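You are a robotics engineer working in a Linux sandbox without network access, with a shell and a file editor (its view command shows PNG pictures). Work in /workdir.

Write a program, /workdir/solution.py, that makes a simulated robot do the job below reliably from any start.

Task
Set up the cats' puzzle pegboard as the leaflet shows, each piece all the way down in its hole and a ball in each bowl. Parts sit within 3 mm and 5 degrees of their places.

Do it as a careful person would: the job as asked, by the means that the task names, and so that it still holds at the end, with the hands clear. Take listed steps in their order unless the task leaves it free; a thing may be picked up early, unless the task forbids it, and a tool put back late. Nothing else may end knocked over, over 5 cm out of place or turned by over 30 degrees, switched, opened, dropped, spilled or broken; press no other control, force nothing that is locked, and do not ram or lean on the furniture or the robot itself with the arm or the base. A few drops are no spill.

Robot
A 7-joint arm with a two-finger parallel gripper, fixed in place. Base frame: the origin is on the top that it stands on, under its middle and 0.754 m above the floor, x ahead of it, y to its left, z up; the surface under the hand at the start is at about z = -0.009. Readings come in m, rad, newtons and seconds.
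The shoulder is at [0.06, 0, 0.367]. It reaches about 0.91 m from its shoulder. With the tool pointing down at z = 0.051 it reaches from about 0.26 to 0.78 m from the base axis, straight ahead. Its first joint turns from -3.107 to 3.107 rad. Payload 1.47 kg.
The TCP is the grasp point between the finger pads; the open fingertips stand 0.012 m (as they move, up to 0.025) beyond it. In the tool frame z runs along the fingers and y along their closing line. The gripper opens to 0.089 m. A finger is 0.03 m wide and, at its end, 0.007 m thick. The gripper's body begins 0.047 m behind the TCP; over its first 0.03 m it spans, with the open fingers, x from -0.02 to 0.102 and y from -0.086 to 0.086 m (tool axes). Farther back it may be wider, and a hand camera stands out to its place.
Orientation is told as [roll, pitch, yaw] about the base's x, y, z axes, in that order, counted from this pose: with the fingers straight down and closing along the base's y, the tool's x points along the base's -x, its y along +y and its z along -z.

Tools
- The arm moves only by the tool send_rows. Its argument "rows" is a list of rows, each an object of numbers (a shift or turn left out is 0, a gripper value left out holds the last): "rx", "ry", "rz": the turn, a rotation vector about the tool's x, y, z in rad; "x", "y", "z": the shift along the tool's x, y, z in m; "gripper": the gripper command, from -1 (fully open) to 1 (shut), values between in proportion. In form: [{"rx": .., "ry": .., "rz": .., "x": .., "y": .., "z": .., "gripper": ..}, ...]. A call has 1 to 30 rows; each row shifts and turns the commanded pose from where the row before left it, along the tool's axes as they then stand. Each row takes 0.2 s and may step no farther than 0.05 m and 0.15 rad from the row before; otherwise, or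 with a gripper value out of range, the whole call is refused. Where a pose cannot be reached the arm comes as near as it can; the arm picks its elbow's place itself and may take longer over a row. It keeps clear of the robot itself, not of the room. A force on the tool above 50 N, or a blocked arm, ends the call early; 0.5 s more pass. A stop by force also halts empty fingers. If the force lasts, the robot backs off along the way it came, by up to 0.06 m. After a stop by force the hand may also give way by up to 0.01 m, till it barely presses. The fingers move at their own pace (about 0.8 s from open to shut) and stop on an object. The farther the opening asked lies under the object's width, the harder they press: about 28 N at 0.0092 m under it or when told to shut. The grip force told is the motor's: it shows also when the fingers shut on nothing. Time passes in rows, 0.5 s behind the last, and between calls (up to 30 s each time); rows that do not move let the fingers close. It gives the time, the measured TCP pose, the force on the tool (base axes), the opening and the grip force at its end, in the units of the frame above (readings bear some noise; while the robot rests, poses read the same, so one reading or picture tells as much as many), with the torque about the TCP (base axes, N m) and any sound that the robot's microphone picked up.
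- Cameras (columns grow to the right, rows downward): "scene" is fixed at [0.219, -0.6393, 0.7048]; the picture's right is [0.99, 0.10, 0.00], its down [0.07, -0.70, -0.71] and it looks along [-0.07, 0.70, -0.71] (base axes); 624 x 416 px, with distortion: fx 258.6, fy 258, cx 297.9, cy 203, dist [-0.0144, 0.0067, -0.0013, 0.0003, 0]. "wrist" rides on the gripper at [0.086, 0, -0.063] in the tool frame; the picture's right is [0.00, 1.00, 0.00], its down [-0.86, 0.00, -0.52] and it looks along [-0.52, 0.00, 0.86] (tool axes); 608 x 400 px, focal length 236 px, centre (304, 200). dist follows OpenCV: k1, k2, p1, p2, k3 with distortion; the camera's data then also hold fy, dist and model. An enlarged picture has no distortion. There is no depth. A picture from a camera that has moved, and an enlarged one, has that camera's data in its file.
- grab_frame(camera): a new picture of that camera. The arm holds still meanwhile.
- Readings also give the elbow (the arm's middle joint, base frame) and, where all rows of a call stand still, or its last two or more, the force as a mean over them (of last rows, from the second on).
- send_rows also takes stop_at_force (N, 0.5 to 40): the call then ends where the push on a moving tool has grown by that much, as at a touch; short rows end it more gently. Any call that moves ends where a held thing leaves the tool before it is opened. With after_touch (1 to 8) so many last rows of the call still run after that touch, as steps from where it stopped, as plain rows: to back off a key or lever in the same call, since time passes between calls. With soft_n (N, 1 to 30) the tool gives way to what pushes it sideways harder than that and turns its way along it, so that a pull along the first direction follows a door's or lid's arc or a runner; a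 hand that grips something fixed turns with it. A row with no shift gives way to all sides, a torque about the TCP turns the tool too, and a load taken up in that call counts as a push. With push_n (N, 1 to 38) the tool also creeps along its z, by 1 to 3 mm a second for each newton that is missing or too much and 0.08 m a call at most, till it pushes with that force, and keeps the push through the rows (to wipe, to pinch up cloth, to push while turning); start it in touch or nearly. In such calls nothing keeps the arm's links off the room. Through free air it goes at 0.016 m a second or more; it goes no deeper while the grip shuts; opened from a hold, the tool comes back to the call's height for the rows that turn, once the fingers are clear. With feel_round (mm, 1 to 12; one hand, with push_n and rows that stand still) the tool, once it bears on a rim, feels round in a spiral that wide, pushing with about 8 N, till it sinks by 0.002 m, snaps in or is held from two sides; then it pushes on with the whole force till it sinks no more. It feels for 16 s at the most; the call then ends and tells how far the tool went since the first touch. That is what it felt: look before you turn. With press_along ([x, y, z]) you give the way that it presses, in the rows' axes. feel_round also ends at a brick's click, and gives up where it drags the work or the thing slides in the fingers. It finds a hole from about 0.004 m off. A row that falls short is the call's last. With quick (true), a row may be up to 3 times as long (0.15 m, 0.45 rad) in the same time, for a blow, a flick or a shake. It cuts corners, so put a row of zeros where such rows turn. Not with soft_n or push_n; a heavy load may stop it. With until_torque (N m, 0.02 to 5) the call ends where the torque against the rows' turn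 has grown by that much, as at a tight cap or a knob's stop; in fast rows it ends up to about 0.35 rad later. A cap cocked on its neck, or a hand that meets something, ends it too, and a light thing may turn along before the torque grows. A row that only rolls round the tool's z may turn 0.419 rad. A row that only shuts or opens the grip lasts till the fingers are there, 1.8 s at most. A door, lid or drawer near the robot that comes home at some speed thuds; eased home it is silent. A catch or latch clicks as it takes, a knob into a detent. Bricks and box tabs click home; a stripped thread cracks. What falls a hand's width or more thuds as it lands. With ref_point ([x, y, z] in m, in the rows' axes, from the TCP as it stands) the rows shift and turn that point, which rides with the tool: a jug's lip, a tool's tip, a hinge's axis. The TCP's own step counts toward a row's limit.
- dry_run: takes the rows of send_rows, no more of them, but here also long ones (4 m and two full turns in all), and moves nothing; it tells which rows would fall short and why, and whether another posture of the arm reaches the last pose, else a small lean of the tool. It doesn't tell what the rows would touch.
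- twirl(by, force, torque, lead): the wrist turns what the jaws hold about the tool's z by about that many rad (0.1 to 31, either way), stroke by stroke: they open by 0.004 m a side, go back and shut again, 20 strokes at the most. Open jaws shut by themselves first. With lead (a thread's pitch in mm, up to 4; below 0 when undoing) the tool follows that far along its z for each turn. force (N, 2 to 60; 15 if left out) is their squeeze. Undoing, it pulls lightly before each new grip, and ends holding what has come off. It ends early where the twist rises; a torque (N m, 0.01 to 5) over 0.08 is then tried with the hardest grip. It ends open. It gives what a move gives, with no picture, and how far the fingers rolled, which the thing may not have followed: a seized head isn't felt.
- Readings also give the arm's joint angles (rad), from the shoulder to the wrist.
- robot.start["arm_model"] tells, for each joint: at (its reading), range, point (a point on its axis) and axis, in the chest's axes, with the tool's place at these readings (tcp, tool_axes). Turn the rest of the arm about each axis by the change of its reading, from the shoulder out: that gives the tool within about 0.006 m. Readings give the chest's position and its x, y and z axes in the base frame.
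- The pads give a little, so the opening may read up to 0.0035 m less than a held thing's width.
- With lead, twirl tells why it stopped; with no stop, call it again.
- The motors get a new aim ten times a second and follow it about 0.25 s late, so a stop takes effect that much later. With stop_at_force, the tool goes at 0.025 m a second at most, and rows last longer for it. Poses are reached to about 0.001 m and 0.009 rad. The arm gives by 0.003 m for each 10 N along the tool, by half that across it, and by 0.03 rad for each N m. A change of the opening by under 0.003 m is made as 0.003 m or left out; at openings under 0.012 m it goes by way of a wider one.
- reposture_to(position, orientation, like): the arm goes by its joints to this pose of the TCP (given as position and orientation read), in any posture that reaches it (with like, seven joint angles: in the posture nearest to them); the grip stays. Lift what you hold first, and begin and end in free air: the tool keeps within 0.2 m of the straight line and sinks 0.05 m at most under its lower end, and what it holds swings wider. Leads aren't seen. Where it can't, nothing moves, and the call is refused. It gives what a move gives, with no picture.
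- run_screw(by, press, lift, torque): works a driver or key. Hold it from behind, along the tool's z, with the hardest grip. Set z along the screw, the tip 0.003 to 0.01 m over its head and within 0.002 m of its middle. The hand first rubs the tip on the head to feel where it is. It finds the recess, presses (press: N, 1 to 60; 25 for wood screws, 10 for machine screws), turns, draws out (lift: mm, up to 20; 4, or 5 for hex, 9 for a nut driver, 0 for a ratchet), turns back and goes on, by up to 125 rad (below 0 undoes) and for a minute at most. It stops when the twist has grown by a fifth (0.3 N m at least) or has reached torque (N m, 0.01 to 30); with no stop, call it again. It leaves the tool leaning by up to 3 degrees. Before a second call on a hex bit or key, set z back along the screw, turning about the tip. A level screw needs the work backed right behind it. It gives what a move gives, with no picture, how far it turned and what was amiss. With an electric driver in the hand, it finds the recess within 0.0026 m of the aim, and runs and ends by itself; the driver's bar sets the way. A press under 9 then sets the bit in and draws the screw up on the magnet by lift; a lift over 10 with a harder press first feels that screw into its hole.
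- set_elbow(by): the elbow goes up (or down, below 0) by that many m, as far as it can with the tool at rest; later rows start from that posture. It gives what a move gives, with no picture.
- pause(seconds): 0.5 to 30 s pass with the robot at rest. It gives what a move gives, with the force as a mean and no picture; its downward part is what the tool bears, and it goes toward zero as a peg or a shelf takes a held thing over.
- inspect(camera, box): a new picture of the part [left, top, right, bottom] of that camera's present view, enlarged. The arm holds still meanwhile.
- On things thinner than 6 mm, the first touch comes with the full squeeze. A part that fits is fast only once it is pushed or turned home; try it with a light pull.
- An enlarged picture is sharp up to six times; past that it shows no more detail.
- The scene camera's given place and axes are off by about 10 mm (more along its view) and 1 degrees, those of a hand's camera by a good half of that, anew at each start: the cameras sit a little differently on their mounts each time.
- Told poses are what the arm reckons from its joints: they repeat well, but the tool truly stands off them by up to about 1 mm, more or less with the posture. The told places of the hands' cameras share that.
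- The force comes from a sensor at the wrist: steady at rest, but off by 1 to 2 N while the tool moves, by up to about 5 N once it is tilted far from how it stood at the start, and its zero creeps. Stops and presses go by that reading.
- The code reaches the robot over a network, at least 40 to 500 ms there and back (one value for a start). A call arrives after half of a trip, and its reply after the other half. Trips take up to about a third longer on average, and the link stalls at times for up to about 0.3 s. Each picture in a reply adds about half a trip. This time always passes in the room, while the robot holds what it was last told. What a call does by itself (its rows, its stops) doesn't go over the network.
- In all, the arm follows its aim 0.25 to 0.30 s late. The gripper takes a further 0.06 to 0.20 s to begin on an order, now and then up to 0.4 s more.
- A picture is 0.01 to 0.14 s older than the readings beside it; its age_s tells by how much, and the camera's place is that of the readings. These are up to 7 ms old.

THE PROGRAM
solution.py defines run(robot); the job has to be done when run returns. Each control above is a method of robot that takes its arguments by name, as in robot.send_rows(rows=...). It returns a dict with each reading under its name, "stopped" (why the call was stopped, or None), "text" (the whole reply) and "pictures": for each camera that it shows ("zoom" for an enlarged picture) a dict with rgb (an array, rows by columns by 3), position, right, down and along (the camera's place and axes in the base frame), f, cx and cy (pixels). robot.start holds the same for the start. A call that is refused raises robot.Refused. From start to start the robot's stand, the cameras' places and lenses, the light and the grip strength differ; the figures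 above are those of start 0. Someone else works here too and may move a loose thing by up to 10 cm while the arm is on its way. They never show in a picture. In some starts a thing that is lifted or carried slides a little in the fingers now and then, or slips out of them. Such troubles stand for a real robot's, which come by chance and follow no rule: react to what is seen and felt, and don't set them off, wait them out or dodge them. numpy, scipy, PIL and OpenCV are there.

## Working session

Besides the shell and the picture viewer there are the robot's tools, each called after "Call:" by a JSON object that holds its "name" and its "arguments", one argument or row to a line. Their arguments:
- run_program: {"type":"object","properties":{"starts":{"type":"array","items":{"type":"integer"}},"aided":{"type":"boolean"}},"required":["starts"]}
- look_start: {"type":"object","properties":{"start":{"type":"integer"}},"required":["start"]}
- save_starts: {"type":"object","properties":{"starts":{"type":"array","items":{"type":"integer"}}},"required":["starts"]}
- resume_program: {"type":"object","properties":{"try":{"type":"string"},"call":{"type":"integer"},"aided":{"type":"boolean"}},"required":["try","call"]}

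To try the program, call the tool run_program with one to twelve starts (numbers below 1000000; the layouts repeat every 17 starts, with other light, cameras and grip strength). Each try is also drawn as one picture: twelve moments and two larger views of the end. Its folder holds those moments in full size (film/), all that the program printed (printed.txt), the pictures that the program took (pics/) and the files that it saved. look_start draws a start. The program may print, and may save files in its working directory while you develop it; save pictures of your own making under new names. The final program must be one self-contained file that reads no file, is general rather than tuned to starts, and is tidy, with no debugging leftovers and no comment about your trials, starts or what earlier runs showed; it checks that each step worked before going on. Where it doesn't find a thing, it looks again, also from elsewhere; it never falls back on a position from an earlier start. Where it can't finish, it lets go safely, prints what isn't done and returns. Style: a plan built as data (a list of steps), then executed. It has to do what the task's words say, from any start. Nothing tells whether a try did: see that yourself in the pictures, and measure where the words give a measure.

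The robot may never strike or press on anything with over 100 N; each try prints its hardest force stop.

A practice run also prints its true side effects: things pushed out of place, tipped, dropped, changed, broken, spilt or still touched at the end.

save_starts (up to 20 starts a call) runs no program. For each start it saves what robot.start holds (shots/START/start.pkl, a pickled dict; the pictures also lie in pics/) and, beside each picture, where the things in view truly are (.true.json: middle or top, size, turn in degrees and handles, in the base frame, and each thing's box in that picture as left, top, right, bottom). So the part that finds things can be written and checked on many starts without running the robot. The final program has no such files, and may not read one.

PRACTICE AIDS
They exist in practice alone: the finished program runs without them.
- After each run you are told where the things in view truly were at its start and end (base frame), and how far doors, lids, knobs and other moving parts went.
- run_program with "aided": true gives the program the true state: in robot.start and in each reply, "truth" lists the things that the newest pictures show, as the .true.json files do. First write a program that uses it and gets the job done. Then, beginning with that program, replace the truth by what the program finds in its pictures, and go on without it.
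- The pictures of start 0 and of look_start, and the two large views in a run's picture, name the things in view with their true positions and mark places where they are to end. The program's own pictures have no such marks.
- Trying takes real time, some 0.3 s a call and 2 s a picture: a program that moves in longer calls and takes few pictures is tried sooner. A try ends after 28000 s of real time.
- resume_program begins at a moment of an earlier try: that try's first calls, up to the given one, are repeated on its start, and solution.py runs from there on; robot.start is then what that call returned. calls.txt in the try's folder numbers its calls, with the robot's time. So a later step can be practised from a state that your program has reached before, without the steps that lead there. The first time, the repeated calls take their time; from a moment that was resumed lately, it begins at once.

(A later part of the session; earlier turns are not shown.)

```bash
cd /workdir && cat src/50_plan.py src/55_grasp.py
```

```text
# ---------------------------------------------------------------- room to move

ABOVE_ALL = 0.27


@dataclass
class World:
    """What is known of the table: the board, the leaflet's stand, the pieces and their collars."""
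    board: np.ndarray
    leaflet: np.ndarray = None
    pieces: list = field(default_factory=list)
    collars: list = field(default_factory=list)

    @property
    def mat(self):
        return self.board[2, 3] + BOARD_LOW[2]

    def without(self, piece):
        return replace(self, pieces=[other for other in self.pieces if other is not piece])

    def solids(self):
        return self.pieces + self.collars + [Piece(BOARD, self.board)]

    def ground_under(self, point):
        on_board = box_distance(apply(inverse(self.board), point)[:2], BOARD_LOW[:2], BOARD_HIGH[:2]) < 0
        return self.board[2, 3] if on_board else self.mat

    def is_open_table(self, point, eye):
        """Whether a point lies near the board and is not a drawing on the leaflet as seen from the eye."""
        eye, ends = apply(inverse(self.leaflet), eye), apply(inverse(self.leaflet), [point])
        return norm(point - self.board[:3, 3]) < 0.7 and not pierced(faces(box(*zip(LEAFLET_LOW, LEAFLET_HIGH))), eye, ends)[0]

    def height_over_ground(self, points):
        return min(points[:, 2].min() - self.mat,
                   box_distance(apply(inverse(self.board), points), BOARD_LOW, BOARD_HIGH).min())

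    def clearance(self, points, ignore=()):
        """Least distance from the points to the pieces, the leaflet and the robot's stand."""
        least = min(box_distance(points, PLATE_LOW, PLATE_HIGH).min(),
                    norm(points[:, :2] - SHOULDER[:2], axis=1).min() - 0.066)
        if self.leaflet is None:
            least = min(least, points[:, 2].min() - self.mat - ABOVE_ALL)
        else:
            least = min(least, box_distance(apply(inverse(self.leaflet), points), LEAFLET_LOW, LEAFLET_HIGH).min())
        low, high = points.min(axis=0), points.max(axis=0)
        for piece in self.pieces + self.collars:
            middle, reach = piece.middle, piece.kind.size + 0.02
            if piece not in ignore and np.all((middle > low - reach) & (middle < high + reach)):
                near = points[np.sum((points - middle) ** 2, axis=1) < reach ** 2]
                if len(near):
                    least = min(least, piece.kind.distance(apply(inverse(piece.pose), near)))
        return least

    def room(self, tool, points, ignore=()):
        """Least distance from points in the tool frame to anything."""
        return min(self.height_over_ground(apply(tool, points)), self.clearance(apply(tool, points), ignore))

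    def is_free(self, tool, points, margin, ignore=()):
        """Whether the arm reaches this pose and keeps the points (tool frame) and its wrist clear."""
        held = posture(tool)
        if held is None:
            return False
        points = np.vstack([apply(tool, points), held[1] + WRIST_HOUSING])
        return self.height_over_ground(points) > min(margin, 0.004) and self.clearance(points, ignore) > margin


WRIST_HOUSING = lathe([(65 * np.sin(t), 65 * np.cos(t)) for t in np.linspace(0.2, np.pi - 0.2, 8)], sides=14)


def polar(tool):
    """A tool pose as bearing, radius and height about the first joint, then lean (two numbers) and spin."""
    x, y = tool[:2, 3] - SHOULDER[:2]
    bearing = np.arctan2(y, x)
    rotation = turn(-bearing * Z) @ tool[:3, :3]
    lean = turn_between(-Z, rotation[:, 2])
    upright = turn(-lean) @ rotation
    spin = np.arctan2(upright[1, 0], upright[0, 0])
    held = posture(tool)
    if held is not None:
        spin = wrap(spin + held[2]) - held[2]
    return np.array([bearing, np.hypot(x, y), tool[2, 3], lean[0], lean[1], spin])


def from_polar(bearing, radius, height, lean_x=0.0, lean_y=0.0, spin=0.0):
    position = (SHOULDER[0] + radius * np.cos(bearing), radius * np.sin(bearing), height)
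    return frame(position, turn(bearing * Z) @ turn((lean_x, lean_y, 0)) @ turn(spin * Z) @ CAMERA_OUTWARD)


def climb(world, tool, rise, points, ignore=(), directions=(Z,)):
    """The pose so much higher that the hand reaches in a straight line, if need be slanting outward; or None."""
    if rise <= 0:
        return tool
    margin = min(0.0015, world.room(tool, points, ignore) - 0.0005)
    outward = turn(bearing_of(tool[:3, 3]) * Z) @ X
    for direction in [*directions, Z + 0.4 * outward, Z + outward, Z + 2 * outward]:
        shift = direction * rise / direction[2]
        shares = np.linspace(1, 0, int(norm(shift) / 0.015) + 2, endpoint=False) ** 1.5
        if all(world.is_free(shifted(tool, share * shift), points, margin, ignore) for share in shares):
            return shifted(tool, shift)
    return None


def sweep(world, start, end, points, ignore):
    """A free way from pose to pose, straight or bent round the robot's stand; or None."""
    a, b = polar(start), polar(end)
    count = int(max(1.15 * apart(start, end)[0] / 0.035, (abs(b[0] + b[5] - a[0] - a[5]) + norm((b - a)[3:5])) / 0.13)) + 1
    for arc in (0.5, 1.0, 0.0, 1.6, 2.5):
        way = []
        for share in np.arange(1, count) / count:
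            pose = from_polar(*(a + share * (b - a)))
            straight = start[:3, 3] + share * (end[:3, 3] - start[:3, 3])
            pose[:3, 3] = straight + arc * (pose[:3, 3] - straight)
            from_ends = min(norm((pose - start)[:3, 3]), norm((pose - end)[:3, 3]))
            if not world.is_free(pose, points, min(0.014, 0.002 + 0.15 * from_ends), ignore):
                break
            way.append(pose)
        else:
            return way
    return None


def route(world, start, end, points, ignore=()):
    """A free way up, across and down again for the hand and its load, as low as is safe; or None."""
    for lift in (0, 0.015, 0.03, 0.045, 0.06, 0.08, 0.11, 0.15, 0.22):
        floor = min(start[2, 3], end[2, 3]) + lift
        first, last = (climb(world, pose, floor - pose[2, 3], points, ignore) for pose in (start, end))
        way = None if first is None or last is None else sweep(world, first, last, points, ignore)
        if way is not None:
            return [first] * (first is not start) + way + [last] * (last is not end) + [end]
    return None


def viewpoints(world, target, distance, direction=-Z, spin=0.0):
    """Free tool poses from which the hand camera sees a point, nearest to the wanted line of sight first."""
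    bearing = np.arctan2(target[1], target[0] - SHOULDER[0])
    options = []
    slants = [np.zeros(3)] + [s * turn((bearing + k * np.pi / 4) * Z) @ Y for s in (0.25, 0.5, 0.8) for k in range(8)]
    for slant, twist, off_axis, scale in itertools.product(slants, (0, -0.5, 0.5, -1.1, 1.1), (0.1, 0.35), (1, 1.3)):
        sight = turn(slant) @ direction
        in_tool = CAMERA_MOUNT[:3, :3] @ turn(off_axis * X) @ Z
        rotation = turn((bearing + spin + twist) * Z) @ CAMERA_OUTWARD
        rotation = turn(turn_between(-Z, sight)) @ turn(turn_between(rotation @ in_tool, -Z)) @ rotation
        pose = frame(target - scale * distance * sight - rotation @ CAMERA_MOUNT[:3, 3], rotation)
        options.append((2 * norm(slant) + 0.4 * abs(twist) + off_axis + 1.5 * scale, pose))
    for _, pose in sorted(options, key=lambda option: option[0]):
        held = posture(pose)
        if held and held[0] < 0.4 and pose[2, 3] > world.mat + 0.08 and world.is_free(pose, hand_points(89), 0.018):
            yield pose


# ---------------------------------------------------------------- grasps

@dataclass(eq=False)
class Grasp:
    """A way to hold a piece: the tool's pose in the piece's frame and the width between the pads."""
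    tool: np.ndarray
    width: float
    cost: float


def between_pads(tip, points):
    """Which points lie between the pads, whose ends have their middle at the pose `tip`."""
    x, _, z = apply(inverse(tip), points).T
    return (abs(x) < PAD_HALF_WIDTH) & (z < 0) & (z > -PAD_LENGTH)


def round_hold(kind, tip):
    """The pads' pose, their distance and the grasp's weakness on a round piece; None where it would not hold."""
    width, low, high = kind.waist
    band = np.outer(np.arange(low + MM / 2, high, MM), Z)
    held = np.mean([between_pads(tip, band + aside * X).sum() for aside in (-2 * MM, 2 * MM)])
    aside = abs(apply(inverse(tip), band.mean(axis=0))[0])
    return (tip, width, 1.5 * max(1 - held / min(len(band), 18), 0) + 20 * aside) if held >= 4 else None


def tunnel_hold(kind, tip):
    angles = np.linspace(0, np.pi, 135)
    arch = np.c_[0.04 * np.cos(angles), 0 * angles, PEG_LENGTH + 0.0455 * np.sin(angles)]
    held = arch[between_pads(nudged(tip, (0, 0, -0.004, 0, 0, 0)), arch) & between_pads(tip, arch)]
    return (tip, 2 * kind.high[1], max(1 - len(held) / 30, 0) + 20 * abs(held[:, 0].mean())) if len(held) > 15 else None


def rib_hold(kind, tip):
    """A wavy rib twists until it is narrowest between the pads, so the hand takes that twist beforehand."""
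    side = box(np.arange(-0.05, 0.0505, MM), [0], np.arange(0.015, 0.038, 2 * MM))
    held = side[between_pads(tip, side)]
    if len(held) < 120:
        return None
    x = np.unique(held[:, 0])
    twists = np.arange(-0.5, 0.5, 0.01)
    across = np.outer(np.cos(twists), rib_wave(x)) - np.outer(np.sin(twists), x - tip[0, 3])
    widths = np.ptp(across, axis=1) + 0.012 * np.cos(twists)
    best = 10 + np.argmin(widths[10:-10])
    lever = (min(widths[best - 10], widths[best + 10]) - widths[best]) / 0.1
    twist = turn(twists[best] * Z)
    tip = frame(tip[:3, 3] + twist @ Y * (across[best].max() + across[best].min()) / 2, twist @ tip[:3, :3])
    weakness = max(1 - len(held) / 300, 0) + 20 * abs(held[:, 0].mean()) + 100 * max(0.005 - lever, 0)
    return (tip, widths[best], weakness) if lever > 0.001 else None


@lru_cache(maxsize=None)
def grasps(kind):
    """The grasps of a kind of piece, best first. All close across the piece's y; they lean and sit differently."""
    if kind is BALL:
        return [Grasp(frame((aside, 0, fingertip(2 * BALL_RADIUS) - depth), CAMERA_OUTWARD), 2 * BALL_RADIUS, cost)
                for aside, depth, cost in ((0, 0.008, 0), (0.005, 0.006, 0.4), (-0.005, 0.006, 0.4),
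                                           (0.009, 0.004, 1.0), (-0.009, 0.004, 1.0))]
    hold, best_level = {TUNNEL: (tunnel_hold, 0.036), RIB: (rib_hold, 0.016), TOADSTOOL: (round_hold, 0.028),
                        BOWL: (round_hold, 0.024)}.get(kind, (round_hold, 0.016))
    found = []
    for lean in np.radians(np.arange(-60, 61, 10)):
        for x, level in itertools.product(np.arange(-0.048, 0.049, 0.004), np.arange(0.008, 0.049, 0.004)):
            tip = frame((x, 0, level + PAD_HALF_WIDTH * abs(np.sin(lean))), turn(lean * Y) @ CAMERA_OUTWARD)
            held = hold(kind, tip)
            if held:
                tip, width, weakness = held
                tool = tip @ frame(-fingertip(width) * Z)
                if kind.distance(apply(tool, housing_points())) > 0.006:
                    cost = weakness + 1.3 * lean ** 2 + 15 * abs(level - best_level) + 1.5 * (level < 0.014)
                    found.append(Grasp(tool, width, cost))
    return sorted(found, key=lambda grasp: grasp.cost)


def alike_poses(kind, pose):
    """Poses in which a piece looks the same as in this one."""
    if kind.is_long:
        return [pose, pose @ frame(rotation=turn(np.pi * Z))]
    outward = np.arctan2(pose[1, 3], pose[0, 3] - SHOULDER[0])
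    spins = [turn(k * np.pi / 12 * Z) for k in range(24)]
    if kind is BALL:
        return [frame(pose[:3, 3], turn(outward * Z) @ spin @ turn(lean * Y))
                for spin in spins for lean in (0, 0.3, -0.3, 0.55, -0.55, 0.75, -0.75, 0.9, -0.9)]
    x, y, _ = pose[:3, :3].T @ (turn(outward * Z) @ X if abs(pose[2, 2]) > 0.995 else Z)
    return [pose @ frame(rotation=turn(np.arctan2(y, x) * Z) @ spin) for spin in spins]


@dataclass
class Stand:
    """Where the hand takes or leaves a piece, how wide it opens there, and from where it comes."""
    tool: np.ndarray
    opening: float
    above: np.ndarray
    cost: float


@dataclass
class Transfer:
    piece: Piece
    grasp: Grasp
    pick: Stand
    drop: Stand

    @property
    def cost(self):
        return self.grasp.cost + self.pick.cost + self.drop.cost + self.piece.failures


PICK_PLAYS, DROP_PLAYS = (0.008, 0.005, 0.003), (0.004, 0.0025)
LIFT, HOVER = 0.018, 0.024


def laden_points(kind, tool, width):
    """Surface points of the hand and of the piece that it holds, in the tool frame."""
    return np.vstack([hand_points(round(width / MM)), apply(inverse(tool), kind.points)])


def way_out(world, tool, points, ignore):
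    """A pose clear above the pieces that the hand reaches from this one in a straight line, or None."""
    rise = max(world.mat + 0.085 - apply(tool, points)[:, 2].min(), 0.02)
    return climb(world, tool, rise, points, ignore, (Z - tool[:3, 2], 0.05 * Z - tool[:3, 2], Z))


def release_pose(kind, seat, grasp):
    """Where a piece is let go: on its seat, or as near as the fingers' ends allow."""
    lowest = apply(grasp.tool, finger_parts(grasp.width)[0])[:, 2].min()
    rim = BOWL.high[2] - BALL_IN_BOWL if kind is BALL else PEG_LENGTH
    return shifted(seat, max(rim + 0.0025 - lowest, 0) * Z)


def is_like(a, b):
    return norm((a - b)[:3] * (1, 1, 1, 10)) < 0.15


class TransferSearch:
    """Looks for the easiest way to bring one of some pieces to a seat in a single grasp."""

    def __init__(self, world, pieces, seat):
        self.world, self.pieces, self.seat = world, pieces, seat
        self.kind = pieces[0].kind
        self.refused, self.stands = [], {}

    def refuse(self, stand):
        self.refused.append(stand.tool)
        self.stands = {key: other for key, other in self.stands.items() if not (other and is_like(other.tool, stand.tool))}

    def tools(self, pose, grasp):
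        """The tool poses within reach for a grasp on a piece, with their strains, the easiest first."""
        options = []
        for alike in alike_poses(self.kind, pose):
            tool = alike @ grasp.tool
            held = posture(tool) if tool[2, 2] < -0.45 and abs(tool[2, 1]) < 0.3 else None
            if held and not any(is_like(tool, other) for other in self.refused):
                options.append((held[0] + (1 + tool[2, 2]) * (3 if self.kind is BALL else 0.5), tool))
        return sorted(options, key=lambda option: option[0])

    def easiest_stand(self, world, piece, grasp, plays, lift):
        """The easiest stand for a grasp on a piece, with the widest of these plays that fits; or None."""
        shut, laden = hand_points(round(grasp.width / MM)), laden_points(self.kind, grasp.tool, grasp.width)
        best = None
        for strain, tool in self.tools(piece.pose, grasp):
            if best and strain >= best.cost:
                break
            if not (world.is_free(tool, shut, 0.002, [piece]) and world.is_free(shifted(tool, lift * Z), laden, 0.002, [piece])):
                continue
            for play in plays:
                opening = min(grasp.width + 2 * play, FULL_OPENING)
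                points = hand_points(round(opening / MM))
                room = world.clearance(apply(tool, points), [piece])
                cost = strain + 80 * max(0.009 - room, 0) + 40 * (plays[0] - play)
                if room > 0.002 and (not best or cost < best.cost):
                    above = way_out(world, tool, points, [piece] if play < 0.004 else [])
                    if above is not None:
                        best = Stand(tool, opening, above, cost)
        return best

    def pick(self, piece, grasp):
        if (piece, grasp) not in self.stands:
            self.stands[piece, grasp] = self.easiest_stand(self.world, piece, grasp, PICK_PLAYS, LIFT)
        return self.stands[piece, grasp]

    def drop(self, piece, grasp):
        taken = piece if norm(piece.middle - self.seat[:3, 3]) < 0.1 else None
        if (taken, grasp, "drop") not in self.stands:
            placed = Piece(self.kind, release_pose(self.kind, self.seat, grasp))
            self.stands[taken, grasp, "drop"] = self.easiest_stand(self.world.without(taken), placed, grasp, DROP_PLAYS, HOVER)
        return self.stands[taken, grasp, "drop"]

    def best(self):
        best = None
        for grasp, piece in itertools.product(grasps(self.kind), self.pieces):
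            if best and 2 * grasp.cost > best.cost + best.grasp.cost:
                break
            if self.drop(piece, grasp) and self.pick(piece, grasp):
                transfer = Transfer(piece, grasp, self.pick(piece, grasp), self.drop(piece, grasp))
                best = transfer if not best or transfer.cost < best.cost else best
        return best


def carrying_way(world, transfer):
    """The way of a piece from just out of its collar to just over its seat, or None."""
    points = laden_points(transfer.piece.kind, transfer.grasp.tool, transfer.grasp.width)
    start, end = shifted(transfer.pick.tool, LIFT * Z), shifted(transfer.drop.tool, HOVER * Z)
    way = route(world.without(transfer.piece), start, end, points)
    return way and [start] + way
```

```bash
cd /workdir && cat src/30_board.py src/40_pieces.py
```

```text
# ---------------------------------------------------------------- pictures

class View:
    """A picture with its camera. The correction is the camera's true place relative to the told one."""

    def __init__(self, picture, correction=np.zeros(6), tool=None, gap=None, white=None):
        self.rgb = np.ascontiguousarray(picture["rgb"])
        self.f = picture["f"]
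        self.centre = np.array([picture["cx"], picture["cy"]]) - 0.5
        if np.any(picture.get("dist", 0)):
            lens = np.array([[self.f, 0, self.centre[0]], [0, picture["fy"], self.centre[1]], [0, 0, 1]])
            self.rgb = cv2.undistort(self.rgb, lens, np.array(picture["dist"], float), None, self.matrix)
        axes = np.column_stack([picture[name] for name in ("right", "down", "along")])
        self.told = frame(picture["position"], Rotation.from_matrix(axes).as_matrix())
        self.pose = nudged(self.told, correction)
        self.shape = self.rgb.shape[:2]
        self.tool, self.gap, self.white = tool, gap, white
        self.tints = {}

    @property
    def matrix(self):
        return np.array([[self.f, 0, self.centre[0]], [0, self.f, self.centre[1]], [0, 0, 1]])

    def project(self, points, pose=None):
        pose = self.pose if pose is None else pose
        seen = (points - pose[:3, 3]) @ pose[:3, :3]
        return seen[..., :2] / np.maximum(seen[..., 2:], 0.005) * self.f + self.centre

    def on_level(self, pixels, z):
        """Where the rays through these pixels come down to a height."""
        pixels = np.reshape(pixels, (-1, 2))
        rays = np.c_[(pixels - self.centre) / self.f, np.ones(len(pixels))] @ self.pose[:3, :3].T
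        return self.pose[:3, 3] + rays * (z - self.pose[2, 3]) / np.minimum(rays[:, 2:], -1e-3)

    def contains(self, pixels, border=0):
        return np.all((pixels >= border) & (pixels <= np.array(self.shape[::-1]) - 1 - border), axis=-1)

    def colours_at(self, points):
        return sample(self.rgb.astype(np.float32), self.project(points))

    def scale_at(self, point):
        """Pixels per metre."""
        return self.f / max((point - self.pose[:3, 3]) @ self.pose[:3, 2], 0.02)

    @cached_property
    def hue_and_saturation(self):
        balanced = cv2.GaussianBlur((self.rgb / self.white).astype(np.float32), (0, 0), 0.8)
        hue, saturation, value = cv2.split(cv2.cvtColor(balanced, cv2.COLOR_RGB2HSV))
        return hue, saturation * value / (value + 0.02)

    def tint(self, colour):
        """How well each pixel suits a colour, from 0 to 1."""
        if colour not in self.tints:
            hue, saturation = self.hue_and_saturation
            in_hue = 1 - abs((hue - colour.hue + 180) % 360 - 180) / colour.tolerance
            in_saturation = np.minimum(saturation - colour.palest, colour.deepest - saturation)
            self.tints[colour] = np.clip(0.5 + np.minimum(2 * in_hue, 8 * in_saturation), 0, 1)
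        return self.tints[colour]

    def filled(self, colour):
        """The patches of a colour, with the glints and shadows inside them closed."""
        patches = cv2.morphologyEx(np.uint8(self.tint(colour) > 0.5), cv2.MORPH_CLOSE, disc(2))
        contours = cv2.findContours(patches, cv2.RETR_EXTERNAL, cv2.CHAIN_APPROX_SIMPLE)[0]
        return cv2.drawContours(patches, contours, -1, 1, -1).astype(np.float32)

    def mask(self, parts, pose=np.eye(4), grow=0):
        """The pixels that convex parts at this pose cover."""
        mask = np.zeros(self.shape, np.uint8)
        for part in parts:
            points = apply(pose, part)
            if ((points - self.pose[:3, 3]) @ self.pose[:3, 2]).max() > 0.01:
                hull = cv2.convexHull(np.clip(self.project(points), -8000, 8000).astype(np.float32))
                cv2.fillConvexPoly(mask, np.round(hull * 4).astype(np.int32), 1, shift=2)
        return grown(mask, grow)


def sample(image, pixels):
    flat = np.clip(pixels, -9, 9999).reshape(-1, 2).T[::-1]
    layers = [map_coordinates(layer, flat, order=1, mode="nearest", output=np.float32)
              for layer in np.atleast_3d(image).transpose(2, 0, 1)]
    return np.stack(layers, axis=-1).reshape(pixels.shape[:-1] + image.shape[2:])


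def disc(radius):
    return cv2.getStructuringElement(cv2.MORPH_ELLIPSE, (2 * int(radius) + 1,) * 2)


def grown(mask, radius):
    return cv2.dilate(mask.astype(np.uint8), disc(radius)) > 0


def dark_spots(rgb, radius):
    """Middles of dark spots on a bright ground, up to about this radius in pixels."""
    grey = cv2.GaussianBlur(rgb[..., 1].astype(np.float32), (0, 0), 0.6)
    ground = cv2.morphologyEx(grey, cv2.MORPH_CLOSE, disc(radius))
    dark = (grey < 0.72 * ground) & (ground > 0.45 * np.percentile(grey, 98))
    _, _, stats, middles = cv2.connectedComponentsWithStats(dark.astype(np.uint8))
    width, height, area = stats[1:, 2:].T
    return middles[1:][(area >= 3) & (np.maximum(width, height) < 3 * radius) & (area > 0.4 * width * height)]


# ---------------------------------------------------------------- the board

def find_board(view, level):
    """Looks for the grid of holes at about this height; gives the board's pose and the holes seen."""
    spots = view.on_level(dark_spots(view.rgb, 2 + 0.009 * view.f / (view.pose[2, 3] - level)), level)[:, :2]
    spots = spots[norm(spots, axis=1) < 1.1]
    best, most = None, 0
    for spot in spots:
        offsets = spots - spot
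        neighbours = offsets[abs(norm(offsets, axis=1) - PITCH) < 0.15 * PITCH]
        heading = np.exp(4j * np.arctan2(neighbours[:, 1], neighbours[:, 0])).sum()
        if abs(heading) < 2.7:
            continue
        cells = offsets @ turn(np.angle(heading) / 4 * Z)[:2, :2] / norm(neighbours, axis=1).mean()
        for extent in (2.5, 4.5, 7.5, 7.5):
            on_grid = (norm(cells - np.round(cells), axis=1) < 0.17) & (abs(cells).max(axis=1) < extent)
            terms = np.c_[offsets, np.ones(len(spots))]
            cells = terms @ np.linalg.lstsq(terms[on_grid], np.round(cells[on_grid]), rcond=None)[0]
        if on_grid.sum() <= most:
            continue
        for grid in (np.round(cells[on_grid]), np.round(cells[on_grid]) @ [[0, 1], [-1, 0]]):
            for corner in itertools.product(range(1 - COLUMNS, 1), range(1 - ROWS, 1)):
                inside = np.all((grid >= corner) & (grid < np.add(corner, (COLUMNS, ROWS))), axis=1)
                count = len(np.unique(grid[inside] @ (ROWS, 1)))
                if count > most:
                    most, best = count, ((grid[inside] - corner - (3.5, 2)) * PITCH, spots[on_grid][inside])
    if most < 14:
        return None, 0
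    model, seen = (points @ (1, 1j) for points in best)
    yaw = np.angle(np.sum((seen - seen.mean()) * np.conj(model - model.mean())))
    middle = seen.mean() - model.mean() * np.exp(1j * yaw)

    def purple(pose):
        band = box(np.linspace(-0.16, 0.16, 40), STRIPE_Y + np.linspace(-0.05, 0.01, 13), [0])
        _, green, blue = view.colours_at(apply(pose, band)).T / board_colour(view, pose)[:, None]
        return np.sum((blue > 1.35 * green) & (blue > 0.25))

    return max((frame((middle.real, middle.imag, level), turn(a * Z)) for a in (yaw, yaw + np.pi)), key=purple), most


def board_colour(view, board):
    points = apply(board, HOLES + (PITCH / 2, PITCH / 2, 0))
    return np.maximum(np.median(view.colours_at(points[view.contains(view.project(points))]), axis=0), 1)


def measure_holes(view, board, tolerance):
    """Finds the rims of open holes near where they should be; gives their numbers and middles in pixels."""
    light = cv2.GaussianBlur((view.rgb.astype(np.float32) / 255).mean(axis=2) ** 1.5, (0, 0), 0.6)
    radius = min(60, 2 + 0.008 * view.f / (view.pose[2, 3] - board[2, 3]))
    spots = view.on_level(dark_spots(view.rgb, radius), board[2, 3])
    angles, radii = np.arange(32) * np.pi / 16, np.arange(0.0025, 0.008, 0.0001)
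    spokes = np.c_[np.cos(angles), np.sin(angles), np.zeros(32)]
    numbers, pixels = [], []
    for number, hole in enumerate(apply(board, HOLES) if len(spots) else []):
        middle = spots[np.argmin(norm(spots - hole, axis=1))].copy()
        if norm(middle - hole) > tolerance:
            continue
        for _ in range(3):
            rays = view.project(middle + spokes[:, None] * radii[:, None])
            rise = np.maximum(np.diff(sample(light, rays), axis=1), 0)
            weight = np.maximum(rise - 0.5 * rise.max(axis=1, keepdims=True), 0) + 1e-9
            rim = weight @ (radii[1:] + radii[:-1]) / 2 / weight.sum(axis=1)
            circle = np.linalg.lstsq(spokes + Z, rim, rcond=None)[0]
            middle[:2] += circle[:2]
        if view.contains(rays).all() and np.std((spokes + Z) @ circle - rim) < 0.0003 and 0.004 < circle[2] < 0.006:
            numbers.append(number)
            pixels.append(view.project(middle))
    return np.array(numbers, int), np.reshape(pixels, (-1, 2))


def calibrate(views, board, correction):
    """Fits the hand camera's place and the board's pose to the holes in several views."""
    def board_at(x):
        return frame(x[6:9], turn(x[9] * Z))

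    def errors(x):
        misses = [view.project(apply(board_at(x), HOLES[numbers]), nudged(view.told, x)) - pixels
                  for view, (numbers, pixels) in zip(views, holes)]
        return np.r_[np.vstack(misses).ravel(), x[:3] / 0.01, x[3:6] / 0.02]

    x = np.r_[correction, board[:3, 3], np.arctan2(board[1, 0], board[0, 0])]
    for tolerance in (0.019, 0.004):
        for view in views:
            view.pose = nudged(view.told, x)
        holes = [measure_holes(view, board_at(x), tolerance) for view in views]
        x = least_squares(errors, x, x_scale=0.01, loss="soft_l1", f_scale=0.5).x
    for view in views:
        view.pose = nudged(view.told, x)
    dbg("calibrate", x.round(4), [len(n) for n, _ in holes], np.std(errors(x)).round(3))  #DBG
    return board_at(x), x[:6]


def board_as_seen(view, board):
    """The board's pose as it appears from this posture, which takes out the arm's own small errors."""
    numbers, pixels = measure_holes(view, board, 0.005)

    def errors(x):
        misses = view.project(apply(nudged(board, x), HOLES[numbers])) - pixels
        return np.r_[misses.ravel() / 0.3, x / (0.001, 0.001, 0.0005, 0.002, 0.002, 0.004)]

    dbg("holes", len(numbers)) if len(numbers) < 5 else 0  #DBG
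    return nudged(board, least_squares(errors, np.zeros(6), x_scale=0.001, loss="soft_l1").x) if len(numbers) > 2 else board


# ---------------------------------------------------------------- seeing the pieces

ANY_WAY = (0.01, 0.01, 0.01, 0.2, 0.2, 0.2)


def hidden(view, points, others):
    """Which points lie behind the fingers, the robot's stand or other pieces."""
    solids = [(np.eye(4), [faces(box(*zip(PLATE_LOW, PLATE_HIGH)))])]
    if view.tool is not None:
        solids.append((view.tool, finger_faces(round(view.gap / MM))))
    eye, middle = view.pose[:3, 3], points.mean(axis=0)
    spread = norm(points - middle, axis=1).max()
    solids += [(other.pose, other.kind.planes) for other in others
               if norm(np.cross(other.middle - eye, unit(middle - eye))) < other.kind.size + spread]
    behind = np.zeros(len(points), bool)
    for pose, parts in solids:
        start, ends = apply(inverse(pose), eye), apply(inverse(pose), points + 0.02 * (eye - points))
        for planes in parts:
            behind |= pierced(planes, start, ends)
    return behind


def outline(view, parts, pose, spacing):
    """Points on the outline of convex parts (in their own frame), with the outward directions in the picture."""
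    points, normals = [], []
    for part in parts:
        pixels = view.project(apply(pose, part))
        ring = cv2.convexHull(pixels.astype(np.float32), returnPoints=False).ravel()
        ring = np.r_[ring, ring[0]]
        sides = np.diff(pixels[ring], axis=0)
        along = np.r_[0, np.cumsum(norm(sides, axis=1))]
        marks = np.arange(spacing / 2, along[-1], spacing)
        sides = sides[np.searchsorted(along, marks) - 1]
        points.append(np.column_stack([np.interp(marks, along, axis) for axis in part[ring].T]))
        normals.append(sides[:, ::-1] * (1, -1) / norm(sides, axis=1, keepdims=True))
    points, normals = np.vstack(points), np.vstack(normals)
    beyond = view.project(apply(pose, points)) + 2 * normals
    outer = view.contains(beyond, 4) & (sample(view.mask(parts, pose).astype(np.float32), beyond) < 0.3)
    return points[outer], normals[outer]


def edge_offsets(view, kind, pixels, normals, reach):
    """How far along each normal the piece's colour ends, and how clear that edge is."""
    steps = np.arange(-reach - 4, reach + 4.1, 0.5)
    lines = pixels[:, None] + steps[:, None] * normals[:, None]
    between = (steps[1:] + steps[:-1]) / 2
    fall = gaussian_filter1d(-np.diff(sample(view.tint(kind.colour), lines), axis=1), 3, axis=1) * 8
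    best = np.argmax(fall * np.exp(-0.5 * (between / reach) ** 2) * (abs(between) <= reach), axis=1)
    change = norm(np.diff(gaussian_filter1d(sample(view.rgb, lines), 1, axis=1), axis=1), axis=2)
    change *= np.exp(-0.5 * ((between - between[best, None] - 0.8) / 2.2) ** 2)
    weight = np.maximum(change - 0.5 * change.max(axis=1, keepdims=True), 0) + 1e-9
    clear = np.clip(2 * fall[np.arange(len(best)), best] - 0.5, 0, 1) * np.clip(change.max(axis=1) / 8, 0.2, 1)
    return weight @ between / weight.sum(axis=1), clear


def fit_outline(views, kind, pose, slack, others=(), about=None, reach=0.008):
    """Moves a piece onto its outline in the views. Slack is its play along and round the axes of `about`."""
    about = frame(apply(pose, kind.middle)) if about is None else about
    slack = np.array(slack, float)

    def moved(x):
        return nudged(about, x * slack) @ inverse(about) @ pose

    def errors(x):
        return np.concatenate([np.sum((view.project(apply(moved(x), points)) - aims) * normals, axis=1)
                               for view, points, aims, normals, _ in edges])

    x = np.zeros(6)
    for search in np.geomspace(reach, 0.001, 6):
        edges = []
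        for view in views:
            scale = view.scale_at(apply(moved(x), kind.middle))
            points, normals = outline(view, kind.painted, moved(x), max(1.5, 0.0012 * scale))
            if len(points):
                placed = apply(moved(x), points)
                pixels = view.project(placed)
                offsets, clear = edge_offsets(view, kind, pixels, normals, max(2.5, search * scale))
                edges.append((view, points, pixels + offsets[:, None] * normals, normals / scale,
                              clear * ~hidden(view, placed, others)))
        for _ in range(3 if edges else 0):
            miss = errors(x)
            slope = np.column_stack([(errors(x + 1e-3 * step) - miss) / 1e-3 for step in np.eye(6)])
            weight = np.concatenate([edge[4] for edge in edges]) / (1 + (2.5 * miss / search) ** 2) / search ** 2
            x -= np.linalg.solve(slope.T * weight @ slope + np.eye(6), slope.T @ (weight * miss) + x)
    return moved(x)


def agreement(view, kind, pose, others=()):
    """The share of a piece's visible outline that the picture confirms, and the share that is visible."""
    scale = view.scale_at(apply(pose, kind.middle))
    points, normals = outline(view, kind.painted, pose, max(1.5, 0.0012 * scale))
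    if len(points) < 8:
        return 0.0, 0.0
    points = apply(pose, points)
    shown = ~hidden(view, points, others)
    offsets, clear = edge_offsets(view, kind, view.project(points), normals, max(3, 0.003 * scale))
    confirmed = shown & (clear > 0.15) & (abs(offsets) < max(1.5, 0.0015 * scale))
    return confirmed.sum() / max(shown.sum(), 8), shown.mean() * view.contains(view.project(apply(pose, kind.points))).mean()


def cover(view, kind, pose, others=()):
    """The share of a piece's visible body that has its colour, and the share that is visible."""
    points = apply(pose, kind.core)
    pixels = view.project(points)
    shown = view.contains(pixels) & ~hidden(view, points, others)
    return sample(view.filled(kind.colour), pixels[shown]).sum() / max(shown.sum(), 1), shown.mean()


def best_overlap(view, kind, evidence, pixel, poses):
    """Slides a piece, lying in each of these poses, over the evidence near a pixel; gives the best poses first."""
    found = []
    for pose in poses:
        middle = apply(pose, kind.middle)
        aim = view.on_level(pixel, middle[2])[0]
        mask = view.mask(kind.painted, shifted(pose, aim - middle))
        x, y, width, height = cv2.boundingRect(mask.astype(np.uint8))
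        if width * height > 12:
            rim = int(kind.size * view.scale_at(aim)) + 2
            around = np.pad(evidence, rim)[y:y + height + 2 * rim, x:x + width + 2 * rim]
            scores = cv2.matchTemplate(around, np.float32(mask[y:y + height, x:x + width]), cv2.TM_CCORR)
            _, score, _, corner = cv2.minMaxLoc(scores)
            found.append((score, shifted(pose, view.on_level(pixel + corner - rim, middle[2])[0] - middle)))
    return [pose for _, pose in sorted(found, key=lambda each: -each[0])]


def quality(view, kind, pose, others):
    """How sure it is that such a piece lies there, from 0 to 1."""
    match, shown = agreement(view, kind, pose, others)
    return match * min(1, cover(view, kind, pose, others)[0] / 0.8) * min(1, shown / 0.6)


def explain_patch(view, kind, world, evidence, pixel):
    """The pose that best explains a patch of a piece's colour, with its quality. Standing is tried first."""
    ground = world.ground_under(view.on_level(pixel, world.mat + 0.03)[0])
    on_board, others = ground > world.mat, world.solids()
    standing = frame(Z * (BALL_RADIUS + MM * (not on_board) if kind is BALL else -PEG_LENGTH * on_board))
    fits = [(0.0, standing)]
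    for rests, yaws in (([standing], 36 if kind.is_long else 1), (kind.rests if kind.pegs else [], 24)):
        if max(fit[0] for fit in fits) < 0.7:
            poses = [frame(ground * Z, turn(2 * np.pi * k / yaws * Z)) @ rest for rest in rests for k in range(yaws)]
            for pose in best_overlap(view, kind, evidence, pixel, poses)[:4]:
                pose = fit_outline([view], kind, pose, (0.01, 0.01, 0, 0, 0, 0.2 * (yaws > 1)), others)
                fits.append((quality(view, kind, pose, others), pose))
    best = max(fits, key=lambda fit: fit[0])
    if 0.2 < best[0] < 0.65:
        pose = fit_outline([view], kind, best[1], ANY_WAY, others)
        fits.append((0.8 * quality(view, kind, pose, others), pose))
    return max(fits, key=lambda fit: fit[0])


def find_piece(view, kind, world):
    """A piece of this kind that the picture shows and the world does not hold yet, or None."""
    evidence = 2 * view.filled(kind.colour) - 1
    for other in world.pieces:
        covered = view.mask(other.kind.painted, other.pose, grow=2 if other.kind is kind else 0)
        evidence[covered] = 0 if other.kind is kind else np.maximum(evidence[covered], -0.3)
    evidence[view.mask(finger_parts(view.gap), view.tool, grow=2)] = 0
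    _, _, stats, middles = cv2.connectedComponentsWithStats(np.uint8(evidence > 0))
    patches = []
    for area, pixel in zip(stats[1:, 4], middles[1:]):
        spot = view.on_level(pixel, world.mat + 0.02)[0]
        if 0.15 < area / (kind.size * view.scale_at(spot)) ** 2 < 12 and world.is_open_table(spot, view.pose[:3, 3]):
            patches.append(pixel)
    best = (0.6, None)
    for pixel in sorted(patches, key=lambda pixel: norm(pixel - view.centre))[:6]:
        if best[0] < 0.8:
            best = max(best, explain_patch(view, kind, world, evidence, pixel), key=lambda fit: fit[0])
    if best[1] is not None: dbg("found", kind.name, round(best[0], 2), (inverse(world.board) @ best[1])[:3, 3].round(4), best[1][2, :3].round(2))  #DBG
    return None if best[1] is None else Piece(kind, best[1])
```

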